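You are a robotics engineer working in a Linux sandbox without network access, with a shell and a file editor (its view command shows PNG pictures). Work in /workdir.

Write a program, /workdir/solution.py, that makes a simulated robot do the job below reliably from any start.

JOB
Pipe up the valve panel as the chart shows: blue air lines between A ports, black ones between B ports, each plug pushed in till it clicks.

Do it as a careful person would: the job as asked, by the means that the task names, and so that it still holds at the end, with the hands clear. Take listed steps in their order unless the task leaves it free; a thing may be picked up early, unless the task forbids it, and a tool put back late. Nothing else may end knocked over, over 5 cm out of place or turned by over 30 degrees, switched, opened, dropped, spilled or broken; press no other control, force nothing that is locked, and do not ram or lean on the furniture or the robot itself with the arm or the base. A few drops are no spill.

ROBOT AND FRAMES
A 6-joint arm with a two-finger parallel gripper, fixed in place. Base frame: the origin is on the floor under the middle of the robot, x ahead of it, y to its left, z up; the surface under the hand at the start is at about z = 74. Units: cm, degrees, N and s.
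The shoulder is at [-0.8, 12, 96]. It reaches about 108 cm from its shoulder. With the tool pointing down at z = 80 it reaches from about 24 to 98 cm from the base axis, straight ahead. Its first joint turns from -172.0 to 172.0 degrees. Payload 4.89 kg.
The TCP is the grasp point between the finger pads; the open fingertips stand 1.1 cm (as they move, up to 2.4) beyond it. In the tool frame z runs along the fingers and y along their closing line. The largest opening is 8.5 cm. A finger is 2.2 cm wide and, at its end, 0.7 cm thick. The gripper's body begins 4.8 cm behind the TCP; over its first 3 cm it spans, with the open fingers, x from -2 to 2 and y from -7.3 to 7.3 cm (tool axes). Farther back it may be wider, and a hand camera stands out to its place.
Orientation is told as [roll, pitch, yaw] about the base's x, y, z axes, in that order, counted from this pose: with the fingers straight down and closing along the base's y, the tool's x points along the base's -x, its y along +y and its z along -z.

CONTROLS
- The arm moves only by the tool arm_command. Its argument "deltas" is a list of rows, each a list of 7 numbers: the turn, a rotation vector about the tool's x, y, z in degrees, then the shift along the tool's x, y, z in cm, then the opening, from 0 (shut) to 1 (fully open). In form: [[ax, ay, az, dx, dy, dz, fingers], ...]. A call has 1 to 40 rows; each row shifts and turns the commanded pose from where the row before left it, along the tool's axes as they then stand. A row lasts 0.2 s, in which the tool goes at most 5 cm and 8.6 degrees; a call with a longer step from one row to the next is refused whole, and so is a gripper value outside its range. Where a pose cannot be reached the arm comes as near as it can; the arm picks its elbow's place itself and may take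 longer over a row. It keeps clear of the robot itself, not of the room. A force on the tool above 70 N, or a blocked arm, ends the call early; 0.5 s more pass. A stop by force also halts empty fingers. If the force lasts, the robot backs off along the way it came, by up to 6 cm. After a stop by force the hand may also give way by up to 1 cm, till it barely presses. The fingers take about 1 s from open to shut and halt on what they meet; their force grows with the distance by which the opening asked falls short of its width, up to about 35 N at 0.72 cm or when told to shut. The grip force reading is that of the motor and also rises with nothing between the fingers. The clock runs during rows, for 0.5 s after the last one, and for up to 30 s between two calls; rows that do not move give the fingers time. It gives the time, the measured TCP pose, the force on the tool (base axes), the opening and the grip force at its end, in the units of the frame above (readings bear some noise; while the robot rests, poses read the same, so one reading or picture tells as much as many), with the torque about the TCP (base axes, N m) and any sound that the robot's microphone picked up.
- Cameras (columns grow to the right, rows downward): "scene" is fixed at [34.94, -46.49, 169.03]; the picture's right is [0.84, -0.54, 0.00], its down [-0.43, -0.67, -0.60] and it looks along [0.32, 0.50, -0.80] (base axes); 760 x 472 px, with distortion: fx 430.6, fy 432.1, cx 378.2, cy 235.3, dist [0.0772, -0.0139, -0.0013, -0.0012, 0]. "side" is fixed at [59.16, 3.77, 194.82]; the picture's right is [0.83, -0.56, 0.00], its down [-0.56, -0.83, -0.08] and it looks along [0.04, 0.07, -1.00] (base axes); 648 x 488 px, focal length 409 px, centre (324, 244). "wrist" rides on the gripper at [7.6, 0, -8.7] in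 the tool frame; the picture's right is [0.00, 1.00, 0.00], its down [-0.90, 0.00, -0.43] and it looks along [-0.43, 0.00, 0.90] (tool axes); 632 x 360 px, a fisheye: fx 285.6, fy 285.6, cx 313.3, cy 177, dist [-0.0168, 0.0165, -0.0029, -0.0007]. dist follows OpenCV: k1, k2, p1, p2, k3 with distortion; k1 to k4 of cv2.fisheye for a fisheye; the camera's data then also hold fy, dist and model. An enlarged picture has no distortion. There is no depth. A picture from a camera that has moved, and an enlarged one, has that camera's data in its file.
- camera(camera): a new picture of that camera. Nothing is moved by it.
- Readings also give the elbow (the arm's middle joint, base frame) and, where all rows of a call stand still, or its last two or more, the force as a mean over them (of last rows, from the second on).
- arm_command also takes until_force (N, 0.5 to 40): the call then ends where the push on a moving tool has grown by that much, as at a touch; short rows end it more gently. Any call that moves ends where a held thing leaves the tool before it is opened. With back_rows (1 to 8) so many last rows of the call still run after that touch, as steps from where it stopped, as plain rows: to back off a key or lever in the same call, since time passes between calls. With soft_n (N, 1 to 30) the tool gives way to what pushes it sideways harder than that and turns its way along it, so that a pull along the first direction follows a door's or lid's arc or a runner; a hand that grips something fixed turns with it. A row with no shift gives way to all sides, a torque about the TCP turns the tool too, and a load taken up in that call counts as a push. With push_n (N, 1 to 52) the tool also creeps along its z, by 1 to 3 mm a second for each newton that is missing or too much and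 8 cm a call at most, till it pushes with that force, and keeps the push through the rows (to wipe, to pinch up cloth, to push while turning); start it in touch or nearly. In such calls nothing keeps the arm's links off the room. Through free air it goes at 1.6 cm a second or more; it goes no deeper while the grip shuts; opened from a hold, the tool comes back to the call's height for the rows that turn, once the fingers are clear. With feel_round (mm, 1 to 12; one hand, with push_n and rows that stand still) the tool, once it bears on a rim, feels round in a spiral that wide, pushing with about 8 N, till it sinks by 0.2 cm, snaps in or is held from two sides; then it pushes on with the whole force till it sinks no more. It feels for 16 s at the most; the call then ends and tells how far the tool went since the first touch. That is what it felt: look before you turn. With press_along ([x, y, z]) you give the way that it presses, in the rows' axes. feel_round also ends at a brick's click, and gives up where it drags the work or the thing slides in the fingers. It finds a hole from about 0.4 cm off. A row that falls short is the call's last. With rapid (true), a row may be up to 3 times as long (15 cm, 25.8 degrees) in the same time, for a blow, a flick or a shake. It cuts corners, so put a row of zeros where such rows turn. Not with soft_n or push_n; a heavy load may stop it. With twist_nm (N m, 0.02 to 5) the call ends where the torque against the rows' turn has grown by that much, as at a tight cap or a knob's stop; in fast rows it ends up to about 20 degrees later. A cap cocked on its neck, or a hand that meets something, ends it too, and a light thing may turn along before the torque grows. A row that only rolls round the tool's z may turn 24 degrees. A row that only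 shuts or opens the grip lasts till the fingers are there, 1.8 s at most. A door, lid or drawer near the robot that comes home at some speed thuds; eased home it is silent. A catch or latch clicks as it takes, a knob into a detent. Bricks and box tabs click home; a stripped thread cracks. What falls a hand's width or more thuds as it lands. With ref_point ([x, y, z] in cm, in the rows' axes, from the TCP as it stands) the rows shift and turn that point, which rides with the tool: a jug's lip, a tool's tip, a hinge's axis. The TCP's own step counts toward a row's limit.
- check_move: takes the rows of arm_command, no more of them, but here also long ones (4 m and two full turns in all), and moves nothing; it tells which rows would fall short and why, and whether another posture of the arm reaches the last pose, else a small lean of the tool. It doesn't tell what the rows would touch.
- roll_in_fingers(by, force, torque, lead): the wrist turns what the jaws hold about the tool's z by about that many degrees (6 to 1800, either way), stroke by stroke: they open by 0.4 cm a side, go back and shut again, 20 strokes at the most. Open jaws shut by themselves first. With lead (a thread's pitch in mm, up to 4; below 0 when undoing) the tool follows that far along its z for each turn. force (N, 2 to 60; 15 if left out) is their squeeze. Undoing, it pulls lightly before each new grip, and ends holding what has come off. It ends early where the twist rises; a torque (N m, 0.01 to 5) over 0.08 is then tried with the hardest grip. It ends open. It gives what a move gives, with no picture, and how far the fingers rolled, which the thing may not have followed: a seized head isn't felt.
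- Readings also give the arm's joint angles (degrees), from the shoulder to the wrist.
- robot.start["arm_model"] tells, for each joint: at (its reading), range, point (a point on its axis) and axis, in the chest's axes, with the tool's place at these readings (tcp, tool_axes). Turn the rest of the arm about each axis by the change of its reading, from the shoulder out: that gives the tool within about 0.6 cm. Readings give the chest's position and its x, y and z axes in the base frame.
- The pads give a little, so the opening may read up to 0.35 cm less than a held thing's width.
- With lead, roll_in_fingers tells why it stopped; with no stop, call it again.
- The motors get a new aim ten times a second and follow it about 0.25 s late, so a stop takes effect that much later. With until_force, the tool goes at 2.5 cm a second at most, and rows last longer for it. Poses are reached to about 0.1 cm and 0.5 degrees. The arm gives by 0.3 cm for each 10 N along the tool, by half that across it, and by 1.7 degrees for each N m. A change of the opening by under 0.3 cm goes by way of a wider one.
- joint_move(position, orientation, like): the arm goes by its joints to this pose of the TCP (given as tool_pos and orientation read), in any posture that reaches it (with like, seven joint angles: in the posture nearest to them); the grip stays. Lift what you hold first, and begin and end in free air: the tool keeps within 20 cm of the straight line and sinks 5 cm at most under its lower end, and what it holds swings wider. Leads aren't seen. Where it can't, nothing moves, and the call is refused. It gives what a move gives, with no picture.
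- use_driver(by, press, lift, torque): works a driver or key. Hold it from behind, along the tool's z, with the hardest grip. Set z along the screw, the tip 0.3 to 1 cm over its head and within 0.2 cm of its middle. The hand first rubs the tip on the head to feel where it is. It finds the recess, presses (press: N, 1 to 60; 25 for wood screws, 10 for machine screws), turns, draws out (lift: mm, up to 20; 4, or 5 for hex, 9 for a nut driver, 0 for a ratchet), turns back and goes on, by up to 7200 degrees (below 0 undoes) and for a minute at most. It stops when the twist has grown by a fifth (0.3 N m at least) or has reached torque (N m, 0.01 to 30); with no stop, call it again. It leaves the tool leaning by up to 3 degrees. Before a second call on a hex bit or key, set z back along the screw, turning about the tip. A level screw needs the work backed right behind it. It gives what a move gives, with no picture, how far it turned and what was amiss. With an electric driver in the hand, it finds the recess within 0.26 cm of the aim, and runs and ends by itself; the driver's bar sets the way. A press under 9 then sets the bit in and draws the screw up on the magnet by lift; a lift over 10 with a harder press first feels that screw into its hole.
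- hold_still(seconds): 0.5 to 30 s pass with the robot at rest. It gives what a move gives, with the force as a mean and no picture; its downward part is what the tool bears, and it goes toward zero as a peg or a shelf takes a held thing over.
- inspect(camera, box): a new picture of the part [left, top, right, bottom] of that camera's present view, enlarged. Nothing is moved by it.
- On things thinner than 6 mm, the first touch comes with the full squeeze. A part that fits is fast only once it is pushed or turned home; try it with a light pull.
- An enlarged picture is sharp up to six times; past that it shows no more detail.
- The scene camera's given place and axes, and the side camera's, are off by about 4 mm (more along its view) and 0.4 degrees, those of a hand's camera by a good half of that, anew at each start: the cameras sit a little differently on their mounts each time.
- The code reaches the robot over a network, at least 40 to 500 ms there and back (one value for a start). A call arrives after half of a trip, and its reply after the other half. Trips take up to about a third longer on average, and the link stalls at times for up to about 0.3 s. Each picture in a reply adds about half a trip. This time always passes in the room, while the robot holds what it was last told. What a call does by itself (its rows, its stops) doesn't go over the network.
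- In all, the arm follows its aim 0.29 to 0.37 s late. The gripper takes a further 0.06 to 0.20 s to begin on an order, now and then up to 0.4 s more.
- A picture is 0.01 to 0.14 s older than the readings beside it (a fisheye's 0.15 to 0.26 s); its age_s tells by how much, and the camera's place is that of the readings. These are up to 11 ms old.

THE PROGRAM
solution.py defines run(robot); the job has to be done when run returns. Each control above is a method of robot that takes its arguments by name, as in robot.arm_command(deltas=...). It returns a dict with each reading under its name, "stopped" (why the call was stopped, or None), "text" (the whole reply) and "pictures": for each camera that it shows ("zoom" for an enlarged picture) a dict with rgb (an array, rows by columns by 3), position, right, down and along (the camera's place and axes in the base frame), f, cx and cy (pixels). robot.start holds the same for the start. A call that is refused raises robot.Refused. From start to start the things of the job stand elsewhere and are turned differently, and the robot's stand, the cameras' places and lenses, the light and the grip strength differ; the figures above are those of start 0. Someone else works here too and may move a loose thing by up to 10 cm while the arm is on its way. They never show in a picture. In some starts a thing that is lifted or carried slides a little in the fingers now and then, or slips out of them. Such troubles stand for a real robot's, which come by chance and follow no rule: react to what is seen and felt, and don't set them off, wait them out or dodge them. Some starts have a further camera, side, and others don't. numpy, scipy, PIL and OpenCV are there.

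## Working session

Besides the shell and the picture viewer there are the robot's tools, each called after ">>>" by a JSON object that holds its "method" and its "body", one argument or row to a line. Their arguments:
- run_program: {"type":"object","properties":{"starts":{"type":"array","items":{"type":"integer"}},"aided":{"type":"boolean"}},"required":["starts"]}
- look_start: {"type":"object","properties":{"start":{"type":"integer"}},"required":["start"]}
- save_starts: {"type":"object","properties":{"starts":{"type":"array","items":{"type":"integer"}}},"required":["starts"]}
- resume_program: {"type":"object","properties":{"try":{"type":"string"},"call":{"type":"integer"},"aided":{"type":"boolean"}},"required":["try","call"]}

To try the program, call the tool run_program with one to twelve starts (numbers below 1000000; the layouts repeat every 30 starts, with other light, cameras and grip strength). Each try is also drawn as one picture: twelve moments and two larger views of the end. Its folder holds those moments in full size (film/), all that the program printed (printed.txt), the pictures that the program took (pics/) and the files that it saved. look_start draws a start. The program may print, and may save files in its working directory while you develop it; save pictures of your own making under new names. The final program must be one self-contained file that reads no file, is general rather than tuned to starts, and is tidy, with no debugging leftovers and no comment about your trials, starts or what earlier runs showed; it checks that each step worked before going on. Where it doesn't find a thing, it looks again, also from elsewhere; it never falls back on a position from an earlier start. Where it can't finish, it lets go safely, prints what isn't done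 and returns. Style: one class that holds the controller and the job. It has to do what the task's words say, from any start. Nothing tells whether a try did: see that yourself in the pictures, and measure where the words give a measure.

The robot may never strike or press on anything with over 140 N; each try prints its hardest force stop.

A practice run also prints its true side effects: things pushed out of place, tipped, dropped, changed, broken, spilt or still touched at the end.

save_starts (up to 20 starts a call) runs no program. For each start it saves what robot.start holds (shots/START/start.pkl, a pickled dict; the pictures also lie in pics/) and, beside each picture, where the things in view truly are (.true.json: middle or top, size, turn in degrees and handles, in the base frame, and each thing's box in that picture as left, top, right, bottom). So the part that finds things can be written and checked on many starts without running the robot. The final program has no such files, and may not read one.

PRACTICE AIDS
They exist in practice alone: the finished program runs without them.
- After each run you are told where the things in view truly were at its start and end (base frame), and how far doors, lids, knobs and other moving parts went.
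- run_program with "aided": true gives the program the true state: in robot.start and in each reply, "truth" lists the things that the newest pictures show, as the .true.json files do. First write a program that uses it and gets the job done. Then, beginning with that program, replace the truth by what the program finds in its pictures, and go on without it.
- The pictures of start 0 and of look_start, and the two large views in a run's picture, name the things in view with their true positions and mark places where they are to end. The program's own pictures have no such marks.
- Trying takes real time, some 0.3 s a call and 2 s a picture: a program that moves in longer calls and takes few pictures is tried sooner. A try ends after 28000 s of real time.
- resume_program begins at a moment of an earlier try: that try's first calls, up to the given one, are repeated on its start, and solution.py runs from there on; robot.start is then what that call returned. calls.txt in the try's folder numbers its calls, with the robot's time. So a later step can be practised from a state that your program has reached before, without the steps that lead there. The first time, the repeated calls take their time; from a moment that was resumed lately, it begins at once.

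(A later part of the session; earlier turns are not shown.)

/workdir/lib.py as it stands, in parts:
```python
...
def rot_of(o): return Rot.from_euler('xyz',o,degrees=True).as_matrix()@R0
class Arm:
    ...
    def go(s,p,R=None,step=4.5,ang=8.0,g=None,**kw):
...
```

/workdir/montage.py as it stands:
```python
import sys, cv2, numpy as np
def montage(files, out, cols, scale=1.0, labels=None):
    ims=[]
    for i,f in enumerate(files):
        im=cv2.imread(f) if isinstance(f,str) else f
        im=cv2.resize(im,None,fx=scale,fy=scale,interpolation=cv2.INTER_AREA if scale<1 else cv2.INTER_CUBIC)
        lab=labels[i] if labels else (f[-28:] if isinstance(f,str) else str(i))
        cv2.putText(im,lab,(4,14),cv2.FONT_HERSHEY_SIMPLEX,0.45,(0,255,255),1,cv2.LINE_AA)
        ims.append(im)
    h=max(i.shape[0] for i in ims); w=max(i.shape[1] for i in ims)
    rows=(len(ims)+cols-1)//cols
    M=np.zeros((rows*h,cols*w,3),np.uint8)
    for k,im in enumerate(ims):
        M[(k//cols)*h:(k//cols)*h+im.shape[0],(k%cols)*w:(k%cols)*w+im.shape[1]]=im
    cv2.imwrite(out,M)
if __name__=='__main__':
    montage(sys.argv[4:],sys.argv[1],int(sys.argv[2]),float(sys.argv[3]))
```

View /workdir/tmp/m.png

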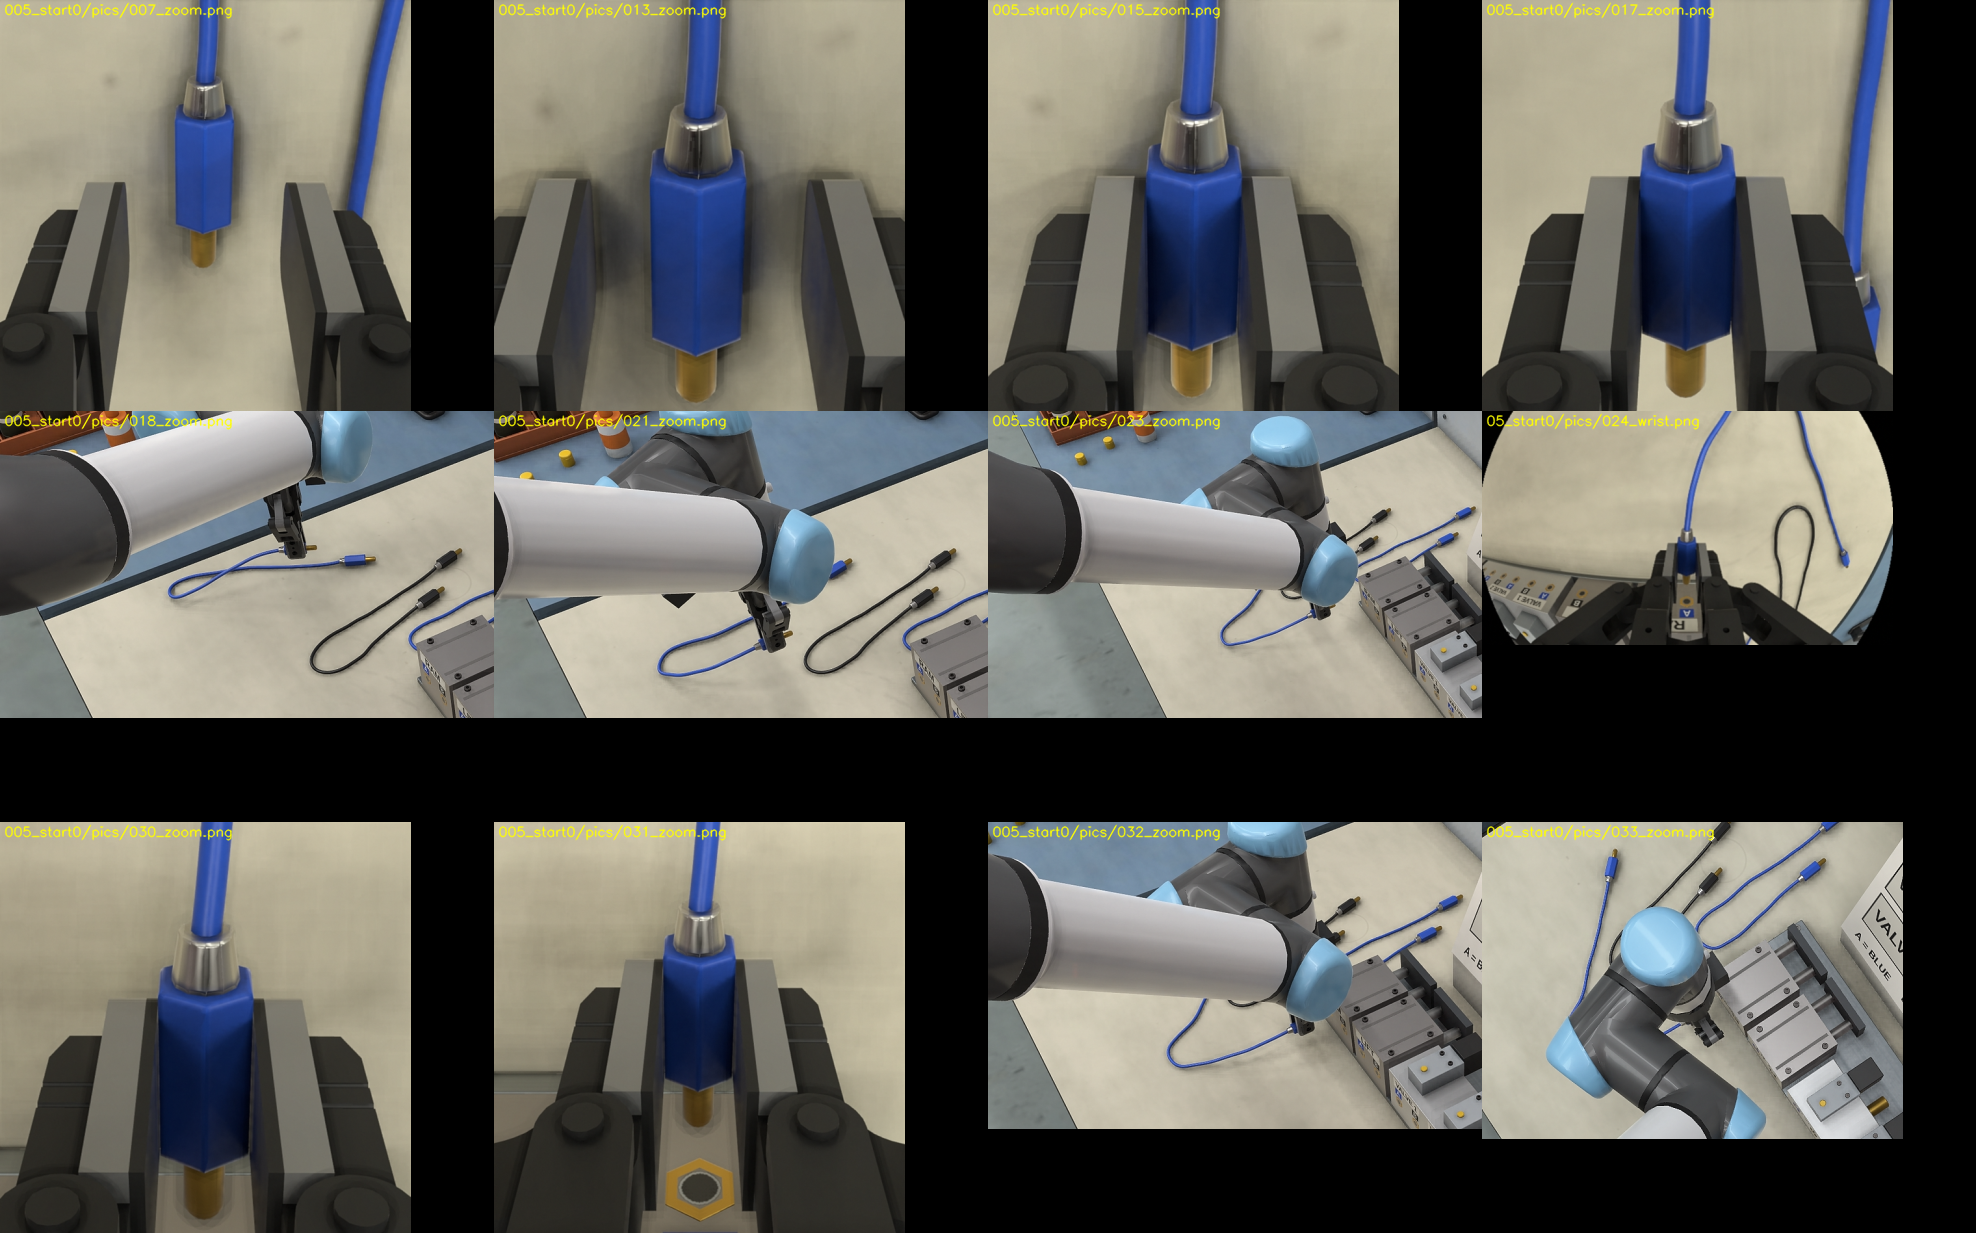

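```bash
cd /workdir; cat > solution.py <<'E'
import numpy as np, pickle
def run(robot):
    def P(n,l):
        print(n,l['time'],l['tool_pos'],l['orientation'],'F',l['force'],l.get('mean force'),l['torque'],l['gripper_width'],l['stopped'],[x for x in l['text'].split('\n') if not any(x.startswith(k) for k in ('time','tool_pos','orient','force','mean','torque','gripper','grasp','joint','elbow','chest'))], [k for k in l if 'sound' in k or 'hear' in k])
        return l
    def mv(d,n=1,z=0,**k):
        return P(str(d),robot.arm_command(deltas=[[0,0,0,-d[0]/n,d[1]/n,-d[2]/n,0]]*n+[[0]*7]*z,**k))
    P('hold',robot.hold_still(seconds=1))
    for d in [(0,0,0),(0,0,.05),(0,0,.05),(0,0,.05),(0,0,.1),(0,0,0),(0,0,-.05),(0,0,-.05),(0,0,-.1),(0,0,0),(0,.1,0),(0,0,0),(0,-.1,0),(0,0,0),(0,.03,0),(0,-.03,0),(-1,0,0),(0,0,0),(0,0,0),(1,0,0),(0,0,0),(0,0,0)]:
        l=mv(d)
    l=mv((0,32.87-l['tool_pos'][1],79.55-l['tool_pos'][2]))
    l=mv((1.2,0,0),4)
    robot.inspect(camera='wrist',box=[250,150,380,290])
    for i in range(12):
        l=mv((0.2,0,0),1,3)
        if i%3==0: robot.inspect(camera='wrist',box=[250,150,380,290])
        if l['force'][0]<-30 or l['stopped']: break
    robot.inspect(camera='wrist',box=[250,150,380,290])
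    for i in range(4): l=mv((-0.25,0,0),1,3)
    robot.inspect(camera='wrist',box=[250,150,380,290])
E
```

```text
(no output)
```

>>> {"method": "resume_program", "body": {
  "try": "005_start0",
  "call": 29,
  "aided": true
}}

```text
start 0: the program ran to its end; ended at 88 s after 48 calls; force stops 0; side effects: vp plug0b is still touched; picture: runs/006_start0/film.png
truly, at the start (base frame, cm): blue air line middle [56.8, 63.8, 74.2]; blue air plug middle [70.8, 58.5, 74.6], turned -116.0 degrees; blue air plug middle [63.4, 58.2, 74.6], turned -116.0 degrees; black air line middle [66.7, 47.2, 74.2]; black air plug middle [80.7, 52.5, 74.6], turned -75.0 degrees; black air plug middle [75.4, 47.4, 74.6], turned -75.0 degrees; blue air line middle [78.9, 42.5, 74.2]; blue air plug middle [93.7, 45.1, 74.6], turned -85.0 degrees; blue air plug middle [87.5, 41.1, 74.6], turned -85.0 degrees; black air line middle [71.5, -18.8, 74.2]; black air plug middle [85.9, -22.6, 74.6], turned -124.0 degrees; black air plug middle [78.5, -22.0, 74.6], turned -124.0 degrees; blue air line middle [69.5, -27.0, 74.2]; blue air plug middle [84.5, -27.3, 74.6], turned -97.0 degrees; blue air plug middle [77.6, -30.1, 74.6], turned -97.0 degrees; black air line middle [61.0, -34.2, 74.2]
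truly, at the end (base frame, cm): blue air line middle [56.2, 41.3, 74.9]; blue air plug middle [65.5, 56.4, 74.6], turned -44.0 degrees; blue air plug middle [66.2, 32.9, 77.6], turned -90.0 degrees; black air line middle [66.7, 47.2, 74.2]; black air plug middle [80.7, 52.5, 74.6], turned -75.0 degrees; black air plug middle [75.4, 47.4, 74.6], turned -75.0 degrees; blue air line middle [78.9, 42.5, 74.2]; blue air plug middle [93.7, 45.1, 74.6], turned -85.0 degrees; blue air plug middle [87.5, 41.1, 74.6], turned -85.0 degrees; black air line middle [71.5, -18.8, 74.2]; black air plug middle [85.9, -22.6, 74.6], turned -124.0 degrees; black air plug middle [78.5, -22.0, 74.6], turned -124.0 degrees; blue air line middle [69.5, -27.0, 74.2]; blue air plug middle [84.5, -27.3, 74.6], turned -97.0 degrees; blue air plug middle [77.6, -30.1, 74.6], turned -97.0 degrees; black air line middle [61.0, -34.2, 74.2]
0.02, 0.02] 1.4 None [] []
(0, 0, 0) 54.9 [63.31, 33.01, 79.27] [-0.2, 0.2, 0.0] F [0.4, 0.9, -0.7] [0.08, 0.0, -0.1] [0.0, 0.01, 0.02] 1.4 None [] []
(0, -0.14000000000000057, 0.28000000000000114) 56.0 [63.33, 32.85, 79.58] [-0.2, 0.2, 0.0] F [-0.6, 0.5, -1.0] None [-0.04, 0.02, 0.03] 1.4 None [] []
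(1.2, 0, 0) 57.7 [64.56, 32.78, 79.63] [-0.2, 0.2, 0.0] F [-0.3, 0.0, 0.1] None [0.01, -0.01, 0.01] 1.4 None [] []
(0.2, 0, 0) 59.8 [64.68, 32.8, 79.62] [-0.2, 0.2, 0.0] F [0.0, -0.1, 0.0] [-0.03, -0.07, 0.04] [-0.02, 0.01, 0.0] 1.4 None [] []
(0.2, 0, 0) 62.0 [64.96, 32.76, 79.66] [-0.2, 0.2, 0.0] F [-0.8, 0.5, 0.1] [0.17, 0.02, 0.06] [-0.02, -0.01, -0.01] 1.4 None [] []
(0.2, 0, 0) 63.7 [65.18, 32.71, 79.67] [-0.2, 0.2, 0.0] F [-1.1, 0.4, 0.5] [-0.38, 0.14, -0.44] [-0.01, 0.01, 0.0] 1.4 None [] []
(0.2, 0, 0) 65.4 [65.29, 32.79, 79.62] [-0.1, 0.3, 0.1] F [-2.1, 3.0, -0.8] [-2.02, 1.45, -0.13] [0.02, 0.01, 0.03] 1.4 None [] []
(0.2, 0, 0) 67.5 [65.45, 32.86, 79.57] [0.1, 0.3, 0.2] F [-3.9, 5.3, 0.7] [-3.22, 4.21, 0.08] [0.1, 0.04, 0.13] 1.4 None [] []
(0.2, 0, 0) 69.2 [65.74, 32.87, 79.59] [0.0, 0.3, 0.2] F [-1.3, 4.5, -2.1] [-2.34, 4.05, -1.55] [0.1, 0.05, 0.1] 1.4 None [] []
(0.2, 0, 0) 71.0 [65.84, 32.87, 79.58] [0.0, 0.4, 0.2] F [-5.3, 4.5, 1.2] [-5.02, 4.26, 0.52] [0.09, 0.09, 0.09] 1.4 None [] []
(0.2, 0, 0) 73.1 [65.93, 32.88, 79.59] [-0.1, 0.5, 0.1] F [-7.6, 2.3, 1.1] [-7.82, 1.94, 1.39] [0.03, 0.11, 0.0] 1.4 None [] []
(0.2, 0, 0) 74.8 [66.01, 32.89, 79.6] [0.0, 0.7, 0.1] F [-10.3, 3.1, 0.8] [-10.26, 2.77, 0.28] [0.07, 0.23, 0.06] 1.4 None [] []
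(0.2, 0, 0) 76.5 [66.09, 32.9, 79.57] [-0.1, 0.4, 0.0] F [-13.9, -0.2, 1.1] [-13.62, 1.7, 0.98] [-0.06, 0.09, -0.03] 1.4 None [] []
(0.2, 0, 0) 78.7 [66.1, 32.9, 79.56] [-0.1, 0.2, 0.0] F [-20.9, -0.1, 1.6] [-20.53, 0.51, 2.38] [0.01, -0.07, -0.05] 1.4 None [] []
(0.2, 0, 0) 80.4 [66.1, 32.9, 79.56] [-0.1, 0.1, 0.0] F [-28.7, 0.4, 3.7] [-27.29, 0.6, 3.4] [-0.04, -0.25, -0.05] 1.4 None [] []
(-0.25, 0, 0) 82.6 [66.1, 32.9, 79.56] [-0.1, 0.1, 0.0] F [-22.0, 1.1, 4.7] [-21.97, 0.17, 4.07] [-0.03, -0.17, -0.08] 1.4 None [] []
(-0.25, 0, 0) 84.3 [66.11, 32.9, 79.55] [0.0, 0.0, 0.0] F [-9.6, 1.8, 0.3] [-11.16, 1.68, 1.88] [-0.01, -0.32, -0.16] 1.4 None [] []
(-0.25, 0, 0) 86.0 [66.1, 32.89, 79.55] [0.2, 0.0, 0.0] F [-6.3, 2.8, -0.8] [-6.08, 2.74, -1.14] [0.08, 0.16, 0.04] 1.4 None [] []
(-0.25, 0, 0) 87.8 [66.09, 32.89, 79.54] [0.1, -0.3, 0.1] F [2.5, 1.8, -1.0] [2.05, 1.78, -0.72] [0.07, 0.0, 0.04] 1.4 None [] []
```

```bash
cd /workdir; head -24 runs/006_start0/printed.txt | cut -c1-100;  P=runs/006_start0/pics; ls $P; python3 montage.py tmp/m.png 6 0.5 $(ls $P/*zoom.png | tail -n 7)
```

```text
hold 30.1 [63.43, 32.91, 79.35] [-0.2, 0.2, 0.0] F [-0.3, -0.7, 0.0] [-0.05, -0.1, -0.19] [0.01, 0.0
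(0, 0, 0) 31.2 [63.43, 32.91, 79.35] [-0.2, 0.2, 0.0] F [0.1, -0.4, -0.8] [0.15, -0.18, -0.15] [0.03
(0, 0, 0.05) 32.3 [63.43, 32.91, 79.35] [-0.2, 0.2, 0.0] F [-0.3, 0.2, 0.0] None [-0.05, -0.02, 0.01
(0, 0, 0.05) 33.5 [63.43, 32.91, 79.35] [-0.2, 0.2, 0.0] F [0.1, -0.3, -0.9] None [-0.01, -0.02, 0.0
(0, 0, 0.05) 34.6 [63.34, 32.94, 79.46] [-0.2, 0.2, 0.0] F [-0.4, -0.3, -0.1] None [0.0, -0.02, 0.01
(0, 0, 0.1) 35.7 [63.27, 32.86, 79.54] [-0.2, 0.2, 0.0] F [-0.2, 0.2, -0.1] None [0.0, 0.03, -0.03] 
(0, 0, 0) 36.8 [63.27, 32.86, 79.53] [-0.2, 0.2, 0.0] F [-0.2, 0.1, 0.1] [0.07, -0.33, -0.22] [0.0, 
(0, 0, -0.05) 37.9 [63.27, 32.88, 79.45] [-0.2, 0.2, 0.0] F [0.9, 0.1, -0.1] None [0.01, -0.02, -0.0
(0, 0, -0.05) 39.1 [63.27, 32.88, 79.46] [-0.2, 0.2, 0.0] F [0.0, -0.2, -0.3] None [0.01, 0.0, 0.0] 
(0, 0, -0.1) 40.2 [63.27, 32.89, 79.36] [-0.2, 0.2, 0.0] F [-0.5, -0.2, 0.5] None [-0.03, 0.0, 0.03]
(0, 0, 0) 41.3 [63.27, 32.89, 79.39] [-0.2, 0.2, 0.0] F [0.6, 0.2, -0.8] [0.18, 0.04, -0.17] [0.0, 0
(0, 0.1, 0) 42.5 [63.32, 33.0, 79.36] [-0.2, 0.2, 0.0] F [-0.8, -0.1, 0.3] None [0.01, -0.02, 0.01] 
(0, 0, 0) 43.6 [63.33, 32.99, 79.36] [-0.2, 0.2, 0.0] F [-1.0, 0.1, 0.5] [0.18, -0.05, 0.04] [-0.01,
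(0, -0.1, 0) 44.7 [63.33, 32.99, 79.36] [-0.2, 0.2, 0.0] F [0.6, -0.2, -0.1] None [-0.01, 0.01, 0.03
(0, 0, 0) 45.8 [63.33, 32.99, 79.36] [-0.2, 0.2, 0.0] F [-0.4, 0.9, -0.3] [0.03, 0.15, -0.11] [0.05,
(0, 0.03, 0) 47.0 [63.33, 32.99, 79.36] [-0.2, 0.2, 0.0] F [0.7, -0.5, -0.3] None [0.02, -0.02, -0.0
(0, -0.03, 0) 48.1 [63.33, 32.99, 79.36] [-0.2, 0.2, 0.0] F [-0.3, -0.5, 0.4] None [-0.01, -0.02, 0.
(-1, 0, 0) 49.2 [62.37, 32.99, 79.33] [-0.2, 0.2, 0.0] F [-0.1, 0.2, 0.3] None [0.01, -0.02, -0.01] 
(0, 0, 0) 50.4 [62.37, 33.0, 79.34] [-0.2, 0.2, 0.0] F [0.8, -0.1, -1.6] [-0.15, 0.18, -0.09] [-0.02
(0, 0, 0) 51.5 [62.38, 33.0, 79.34] [-0.2, 0.2, 0.0] F [-0.7, -0.2, -0.9] [-0.31, 0.01, -0.18] [-0.0
(1, 0, 0) 52.6 [63.3, 33.01, 79.26] [-0.2, 0.2, 0.0] F [0.0, 0.1, -0.5] None [0.01, 0.01, -0.01] 1.4
(0, 0, 0) 53.8 [63.31, 33.01, 79.27] [-0.2, 0.2, 0.0] F [-1.1, 0.6, -0.6] [0.0, -0.09, 0.04] [-0.01,
(0, 0, 0) 54.9 [63.31, 33.01, 79.27] [-0.2, 0.2, 0.0] F [0.4, 0.9, -0.7] [0.08, 0.0, -0.1] [0.0, 0.0
(0, -0.14000000000000057, 0.28000000000000114) 56.0 [63.33, 32.85, 79.58] [-0.2, 0.2, 0.0] F [-0.6, 
034_zoom.json
034_zoom.png
065_zoom.json
065_zoom.png
068_zoom.json
068_zoom.png
073_zoom.json
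073_zoom.png
078_zoom.json
078_zoom.png
083_zoom.json
083_zoom.png
087_zoom.json
087_zoom.png
093_zoom.json
093_zoom.png
```

View /workdir/tmp/m.png

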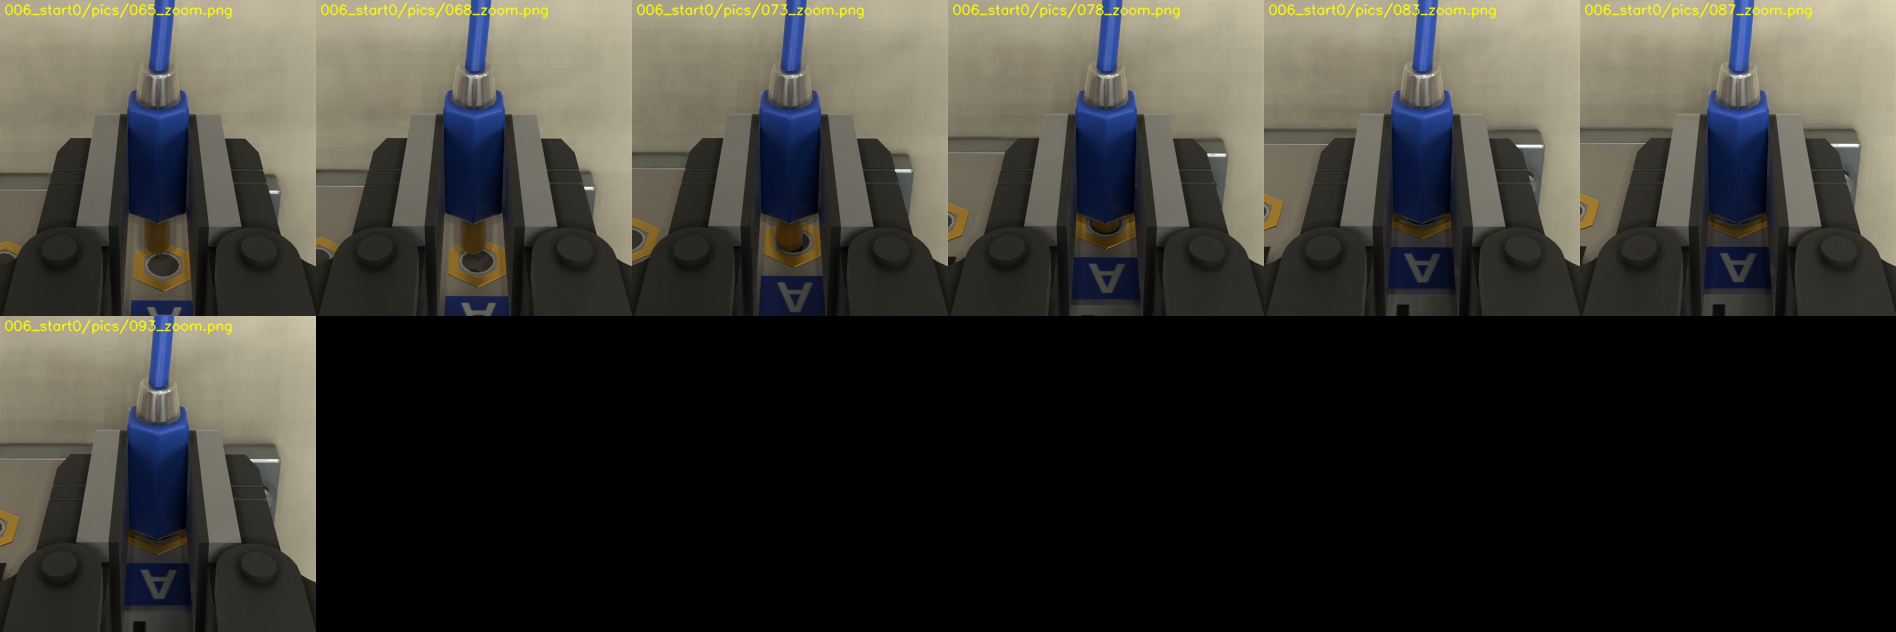

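```bash
cd /workdir; cat lib.py > solution.py; cat >> solution.py <<'E'
def run(robot):
    a=Arm(robot)
    out=[]
    def shot(box=None,cam='wrist'):
        r=robot.camera(camera=cam) if box is None else robot.inspect(camera=cam,box=box)
        out.append((a.last,r)); return r
    def P(n):
        l=a.last
        print(n,l['time'],l['tool_pos'],l['orientation'],'F',l.get('mean force',l['force']),l['torque'],l['gripper_width'],l['stopped'],[x for x in l['text'].split('\n') if not any(x.startswith(k) for k in ('time','tool_pos','orient','force','mean','torque','gripper','grasp','joint','elbow','chest'))], [(k,l[k]) for k in l if 'sound' in k or 'hear' in k])
    def fine(p,R=None,g=None):
        p=np.array(p,float); a.go(p,R,g=g)
        for i in range(2):
            e=p-np.array(a.last['tool_pos'])
            if np.abs(e).max()<0.06: break
            a.go(a.p+0.6*e)
    top=lambda: shot([170,60,480,420],'side')
    def pick(c,h):
        R=rot_of([0,0,h]); c=np.array([c[0],c[1],0])-0.7*np.array([np.cos(np.radians(h)),np.sin(np.radians(h)),0])
        a.go(c+[0,0,88],R,g=0.35); fine(c+[0,0,76.5]); a.go(a.p,g=0); P('shut'); shot([250,150,380,290]); a.go(c+[0,0,86])
    def insert(y,steps):
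        a.go([60,y,86],rot_of([0,0,0]),step=2); a.go([62,y,79.55]); fine([64.2,y,79.55]); P('pre'); shot([250,150,380,290])
        if steps:
            for i in range(14):
                a.p=a.p+[0.2,0,0]; a.last=robot.arm_command(deltas=[[0,0,0,-.2,0,0,0]]+[[0]*7]*3); P('in')
                if a.last['force'][0]<-28: break
            for i in range(7):
                a.p=a.p-[0.25,0,0]; a.last=robot.arm_command(deltas=[[0,0,0,.25,0,0,0]]+[[0]*7]*3); P('out')
                if a.last['force'][0]>6: break
            a.go(a.p+[0.2,0,0])
        else:
            a.go(a.p+[3,0,0],step=0.15,until_force=24); P('push')
            a.last=robot.hold_still(seconds=0.5);P('hold')
            a.go(a.p-[0.3,0,0]);P('back')
        shot([250,150,380,290])
        a.go(a.p,g=0.3); P('open'); a.go(a.p+[-0.3,0,7]); P('up'); shot([200,120,430,330])
    pick([63.4,58.2],-26)
    a.go([45,45,86],rot_of([0,0,-90]),step=2); top()
    a.go([45,0,86],step=2); top()
    insert(15.36,True)
    a.go([50,-20,105]); r=top()
    for t in r['truth']['things'] if isinstance(r['truth'],dict) else r['truth']:
        if t['name']=='blue air plug' and t['centre'][0]<60:
            print(t); pick(t['centre'],t['yaw']+90); break
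    insert(32.87,False)
    a.go([50,-20,105]); r=top()
    a.go([48,10,100],rot_of([0,-10,0]),g=1); shot(); shot([100,0,530,300])
    pickle.dump(out,open('out.pkl','wb'))
E
```

```text
(no output)
```

>>> {"method": "run_program", "body": {
  "starts": [0],
  "aided": true
}}

```text
start 0: the program ran to its end; ended at 106 s after 66 calls; force stops 0; side effects: none; picture: runs/007_start0/film.png
truly, at the start (base frame, cm): blue air line middle [56.8, 63.8, 74.2]; blue air plug middle [70.8, 58.5, 74.6], turned -116.0 degrees; blue air plug middle [63.4, 58.2, 74.6], turned -116.0 degrees; black air line middle [66.7, 47.2, 74.2]; black air plug middle [80.7, 52.5, 74.6], turned -75.0 degrees; black air plug middle [75.4, 47.4, 74.6], turned -75.0 degrees; blue air line middle [78.9, 42.5, 74.2]; blue air plug middle [93.7, 45.1, 74.6], turned -85.0 degrees; blue air plug middle [87.5, 41.1, 74.6], turned -85.0 degrees; black air line middle [71.5, -18.8, 74.2]; black air plug middle [85.9, -22.6, 74.6], turned -124.0 degrees; black air plug middle [78.5, -22.0, 74.6], turned -124.0 degrees; blue air line middle [69.5, -27.0, 74.2]; blue air plug middle [84.5, -27.3, 74.6], turned -97.0 degrees; blue air plug middle [77.6, -30.1, 74.6], turned -97.0 degrees; black air line middle [61.0, -34.2, 74.2]
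truly, at the end (base frame, cm): blue air line middle [55.7, 22.4, 75.6]; blue air plug middle [66.5, 32.9, 77.6], turned -90.0 degrees; blue air plug middle [66.5, 15.4, 77.6], turned -90.0 degrees; black air line middle [66.8, 47.2, 74.2]; black air plug middle [80.7, 52.5, 74.6], turned -75.0 degrees; black air plug middle [75.4, 47.4, 74.6], turned -75.0 degrees; blue air line middle [78.9, 42.5, 74.2]; blue air plug middle [93.7, 45.1, 74.6], turned -85.0 degrees; blue air plug middle [87.5, 41.1, 74.6], turned -85.0 degrees; black air line middle [71.5, -18.8, 74.2]; black air plug middle [85.9, -22.6, 74.6], turned -124.0 degrees; black air plug middle [78.5, -22.0, 74.6], turned -124.0 degrees; blue air line middle [69.5, -27.0, 74.2]; blue air plug middle [84.5, -27.3, 74.6], turned -97.0 degrees; blue air plug middle [77.6, -30.1, 74.6], turned -97.0 degrees; black air line middle [61.0, -34.2, 74.2]
[]
in 44.2 [65.83, 15.39, 79.42] [0.0, 0.3, 0.1] F [-9.13, 1.49, 2.06] [0.02, 0.1, 0.02] 1.39 None ['heard: snap'] [('heard', 'snap')]
in 45.9 [65.84, 15.4, 79.43] [-0.2, 0.6, 0.0] F [-15.69, -0.57, 3.58] [0.0, 0.19, 0.0] 1.39 None [] []
in 47.6 [65.87, 15.4, 79.42] [-0.2, 0.9, 0.0] F [-22.31, -0.55, 6.92] [0.0, 0.23, -0.02] 1.39 None [] []
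in 49.3 [65.89, 15.4, 79.43] [-0.2, 1.2, 0.0] F [-25.22, -1.52, 5.65] [-0.03, 0.38, -0.02] 1.39 None [] []
in 51.1 [66.04, 15.41, 79.38] [-0.1, 1.5, 0.0] F [-27.09, 0.56, 5.36] [0.04, 0.48, 0.01] 1.39 None [] []
out 52.8 [66.03, 15.42, 79.37] [-0.2, 1.3, 0.0] F [-21.38, -0.43, 2.5] [-0.01, 0.41, -0.05] 1.39 None [] []
out 54.5 [66.02, 15.41, 79.36] [-0.1, 0.9, 0.0] F [-12.96, 1.22, 0.44] [0.02, 0.33, 0.04] 1.39 None [] []
out 56.3 [66.0, 15.41, 79.34] [-0.1, 0.5, 0.0] F [-6.45, 1.24, -0.99] [0.0, 0.21, 0.05] 1.39 None [] []
out 58.0 [65.98, 15.41, 79.34] [-0.2, 0.1, -0.1] F [1.82, -1.23, -3.88] [-0.02, 0.09, -0.04] 1.39 None [] []
out 59.8 [65.95, 15.41, 79.33] [-0.2, -0.3, -0.1] F [8.65, -1.53, -4.85] [-0.03, -0.01, -0.03] 1.39 None [] []
open 63.3 [65.96, 15.41, 79.34] [-0.1, 0.0, -0.1] F [-0.12, -0.1, -0.16] [0.03, 0.0, -0.02] 2.49 None [] []
up 64.6 [65.78, 15.47, 86.43] [-0.1, -0.1, 0.0] F [-0.1, 0.7, 0.3] [-0.02, -0.02, -0.02] 2.49 None [] []
{'name': 'blue air plug', 'centre': [55.0, 34.6, 74.6], 'size': [1.4, 1.2, 4.6], 'yaw': -21.0, 'tilt': 90, 'foot_top_z': [74.0, 75.2]}
shut 79.5 [54.69, 33.97, 76.6] [0.0, -0.2, 69.2] F [0.09, 0.09, -0.06] [0.02, -0.01, 0.0] 1.37 None [] []
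pre 87.7 [64.18, 32.86, 79.55] [0.0, -0.1, 0.3] F [-0.4, 0.1, 0.0] [0.03, 0.02, 0.0] 1.37 None [] []
push 92.7 [65.93, 32.89, 79.52] [0.0, 0.7, 0.2] F [-0.9, 0.8, -1.1] [0.02, 0.1, 0.0] 1.37 stopped in row 19: the force on the tool changed by as much as was asked; the commanded pose now lies on the row's line, as far along as the tool got ['heard: snap', "stopped in row 19: the force on the tool changed by as much as was asked; the commanded pose now lies on the row's line, as far along as the tool got"] [('heard', 'snap')]
hold 93.9 [65.9, 32.89, 79.5] [0.2, 0.2, 0.3] F [-0.34, 0.25, -0.58] [-0.01, 0.06, 0.0] 1.37 None [] []
back 95.1 [65.88, 32.89, 79.49] [0.2, -0.2, 0.2] F [6.1, 1.3, -1.8] [-0.04, -0.03, 0.0] 1.37 None [] []
open 97.4 [65.88, 32.89, 79.49] [0.2, -0.2, 0.2] F [-0.05, -0.22, -0.04] [-0.02, -0.01, -0.03] 2.53 None [] []
up 98.7 [65.31, 33.05, 86.43] [0.2, -0.3, 0.2] F [-0.3, -0.3, 0.3] [0.04, -0.01, -0.01] 2.53 None [] []
```

```bash
cd /workdir; head -13 runs/007_start0/printed.txt | cut -c1-130;  P=runs/007_start0/pics; python3 montage.py tmp/m.png 5 0.62 $(ls $P/*.png | tail -n +5)
```

```text
shut 6.8 [62.77, 58.53, 76.46] [0.0, 0.2, -26.1] F [0.07, 0.13, 0.05] [-0.05, 0.0, -0.02] 1.39 None [] []
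pre 26.5 [64.25, 15.28, 79.48] [-0.1, 0.0, 0.0] F [0.0, 0.7, -0.7] [0.0, 0.02, -0.02] 1.39 None [] []
in 28.6 [64.34, 15.34, 79.42] [-0.1, 0.0, 0.0] F [0.07, 0.15, -0.07] [-0.01, -0.01, 0.03] 1.39 None [] []
in 30.3 [64.56, 15.29, 79.4] [-0.1, 0.0, 0.0] F [0.03, 0.09, -0.34] [-0.03, -0.01, -0.03] 1.39 None [] []
in 32.0 [64.68, 15.39, 79.42] [0.0, 0.0, 0.1] F [-0.97, 1.56, 0.24] [0.05, 0.01, 0.04] 1.39 None [] []
in 33.8 [64.9, 15.41, 79.43] [-0.1, 0.1, 0.0] F [-4.05, 0.93, 0.94] [0.03, 0.07, 0.06] 1.39 None [] []
in 35.5 [65.12, 15.41, 79.44] [-0.1, 0.1, 0.0] F [-3.19, 0.27, 1.04] [-0.03, -0.01, 0.02] 1.39 None [] []
in 37.2 [65.19, 15.41, 79.45] [-0.1, 0.1, 0.0] F [-5.13, 1.02, 1.62] [0.03, 0.0, 0.04] 1.39 None [] []
in 39.0 [65.3, 15.4, 79.44] [-0.1, 0.3, 0.0] F [-8.48, 0.29, 2.61] [0.01, 0.07, -0.01] 1.39 None [] []
in 40.7 [65.38, 15.41, 79.44] [-0.1, 0.3, 0.0] F [-11.02, -0.22, 5.02] [-0.01, 0.04, 0.02] 1.39 None [] []
in 42.4 [65.65, 15.4, 79.45] [-0.1, 0.2, 0.1] F [-9.3, 1.37, 3.97] [0.05, 0.06, 0.0] 1.39 None [] []
in 44.2 [65.83, 15.39, 79.42] [0.0, 0.3, 0.1] F [-9.13, 1.49, 2.06] [0.02, 0.1, 0.02] 1.39 None ['heard: snap'] [('heard', 'snap')
in 45.9 [65.84, 15.4, 79.43] [-0.2, 0.6, 0.0] F [-15.69, -0.57, 3.58] [0.0, 0.19, 0.0] 1.39 None [] []
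```

View /workdir/tmp/m.png

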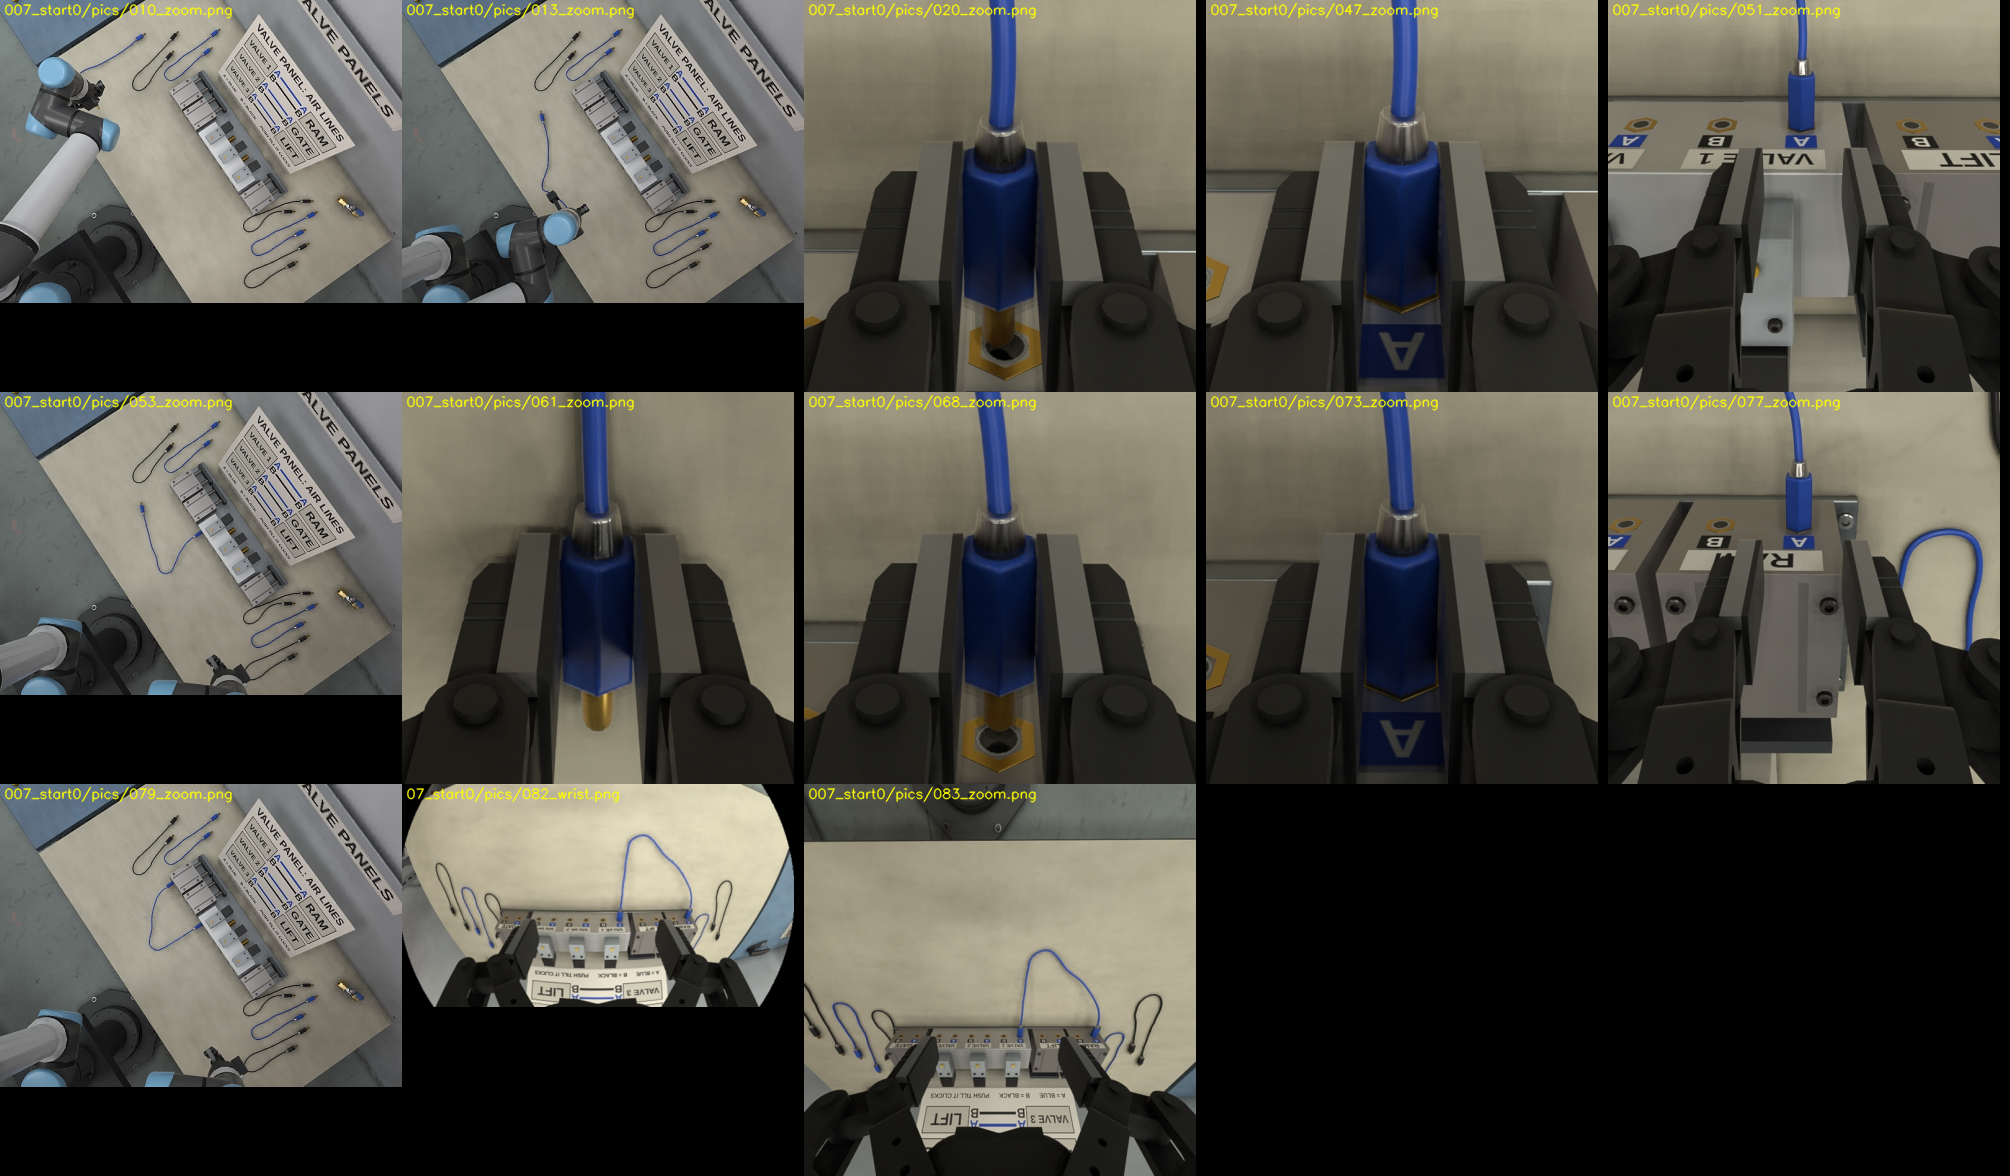

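```bash
cd /workdir; python3 montage.py tmp/m.png 5 0.6 $(for i in $(seq 0 29); do echo shots/$i/pics/000_wrist.png; done)
```

```text
(no output)
```

View /workdir/tmp/m.png

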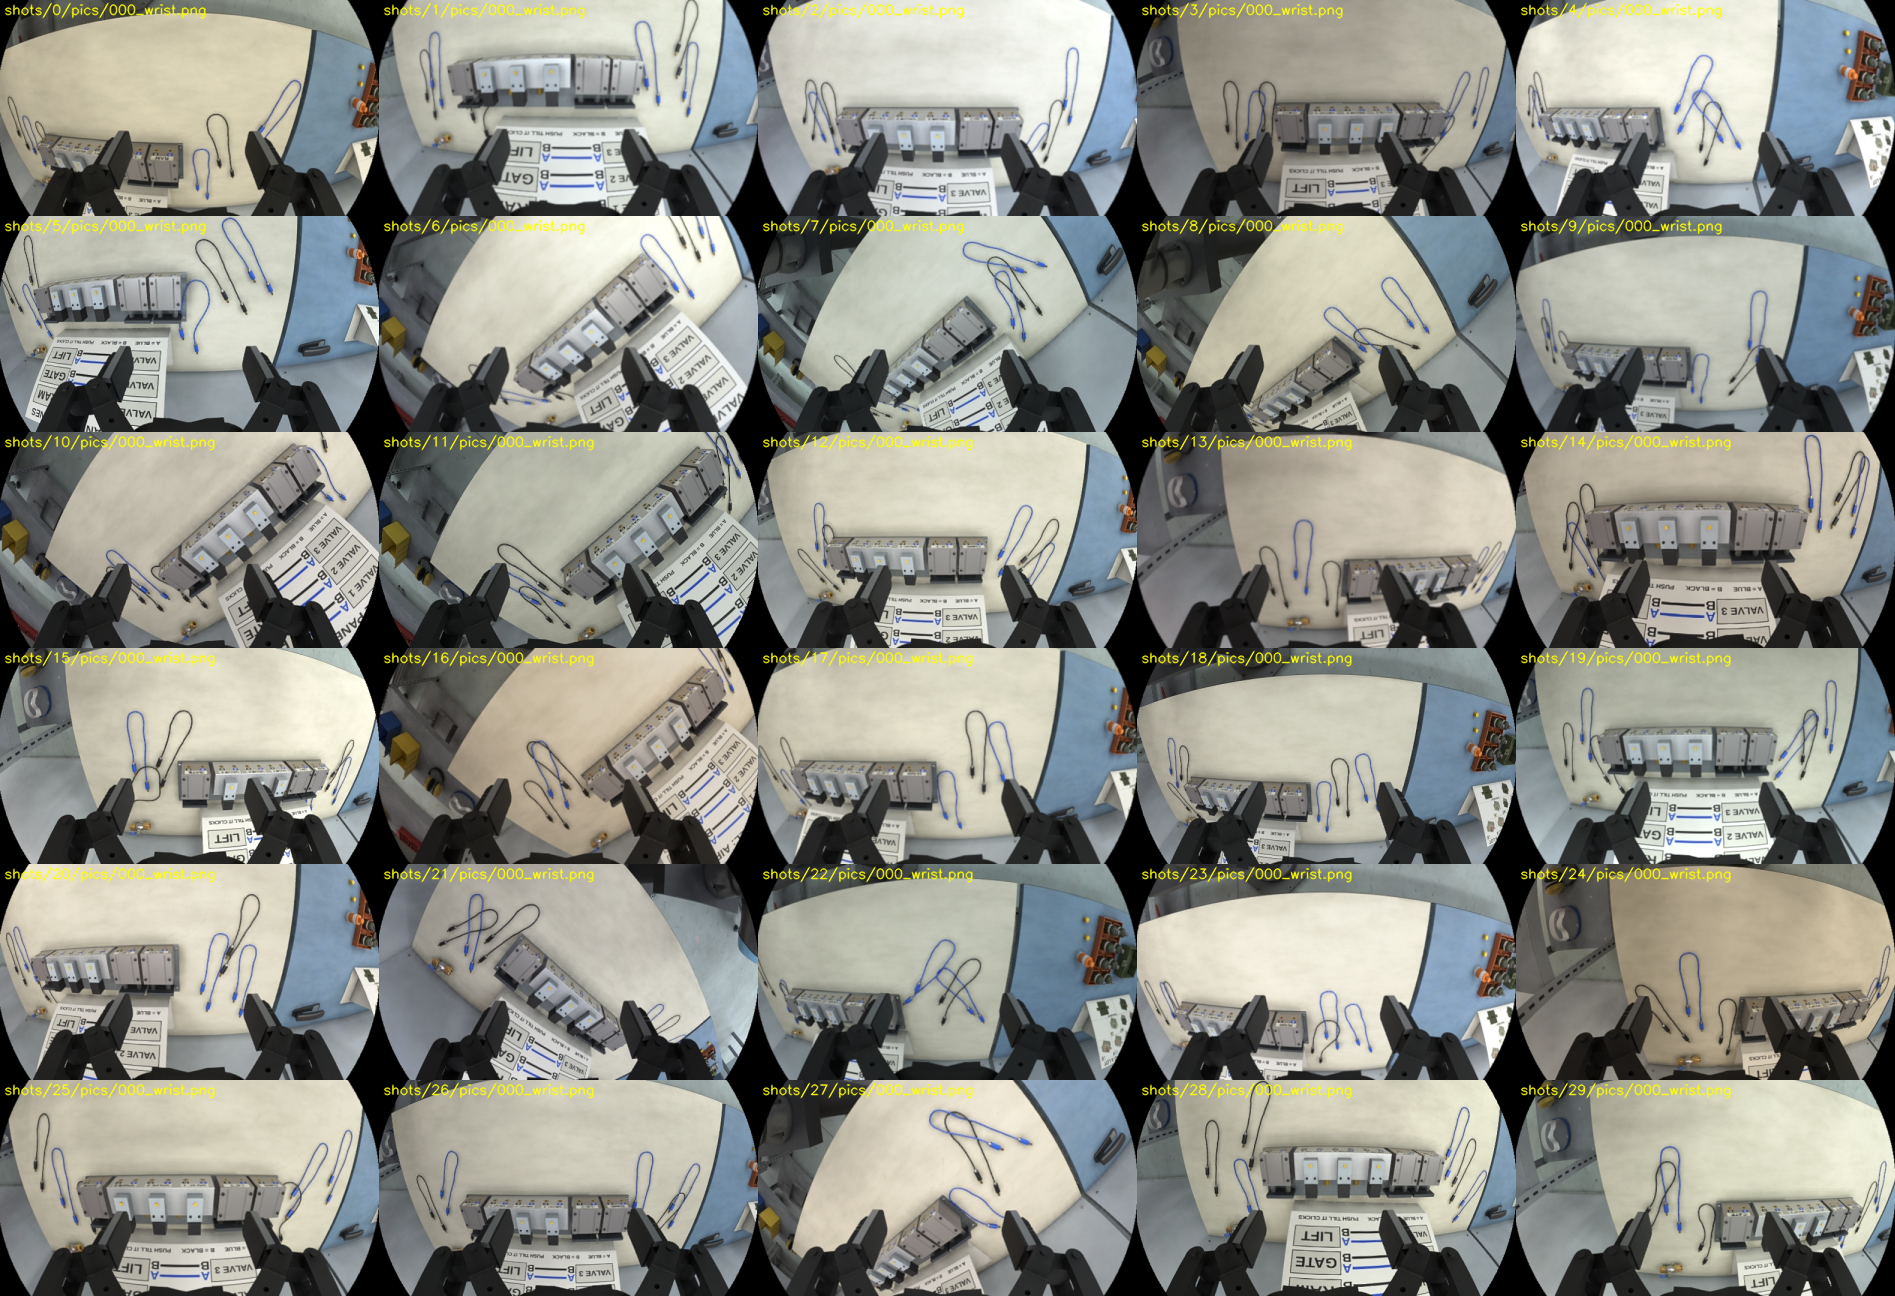

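```bash
cd /workdir; cat lib.py > solution.py; cat >> solution.py <<'E'
def run(robot):
    a=Arm(robot)
    out=[]
    def shot(box=None,cam='wrist'):
        r=robot.camera(camera=cam) if box is None else robot.inspect(camera=cam,box=box)
        out.append((a.last,r)); return r
    def hold(): a.last=robot.hold_still(seconds=0.5)
    B=[190,10,440,230]
    # chart
    a.go([50,10,108],rot_of([0,-60,0])); hold(); shot([170,10,460,230])
    a.go([50,22,104],rot_of([0,-60,-15])); hold(); shot([170,10,460,230])
    # ends of the panel from above and from the side
    a.go([78,36,104],rot_of([0,12,0])); hold(); shot(B)
    a.go([78,48,100],rot_of([0,0,-90])); hold(); shot(B)
    a.go([70,10,110],rot_of([0,0,0])); hold(); shot(B)
    a.go([78,-16,104],rot_of([0,12,0])); hold(); shot(B)
    a.go([76,-28,100],rot_of([0,0,90])); hold(); shot(B)
    # the hand, for the scene camera
    for o,g in (([0,0,57],0.4),([0,0,-33],0.4)):
        a.go([55,-20,100],rot_of(o),g=g); hold(); hold()
        r=shot([300,200,520,420],'scene')
    pickle.dump(out,open('out.pkl','wb'))
E
```

```text
(no output)
```

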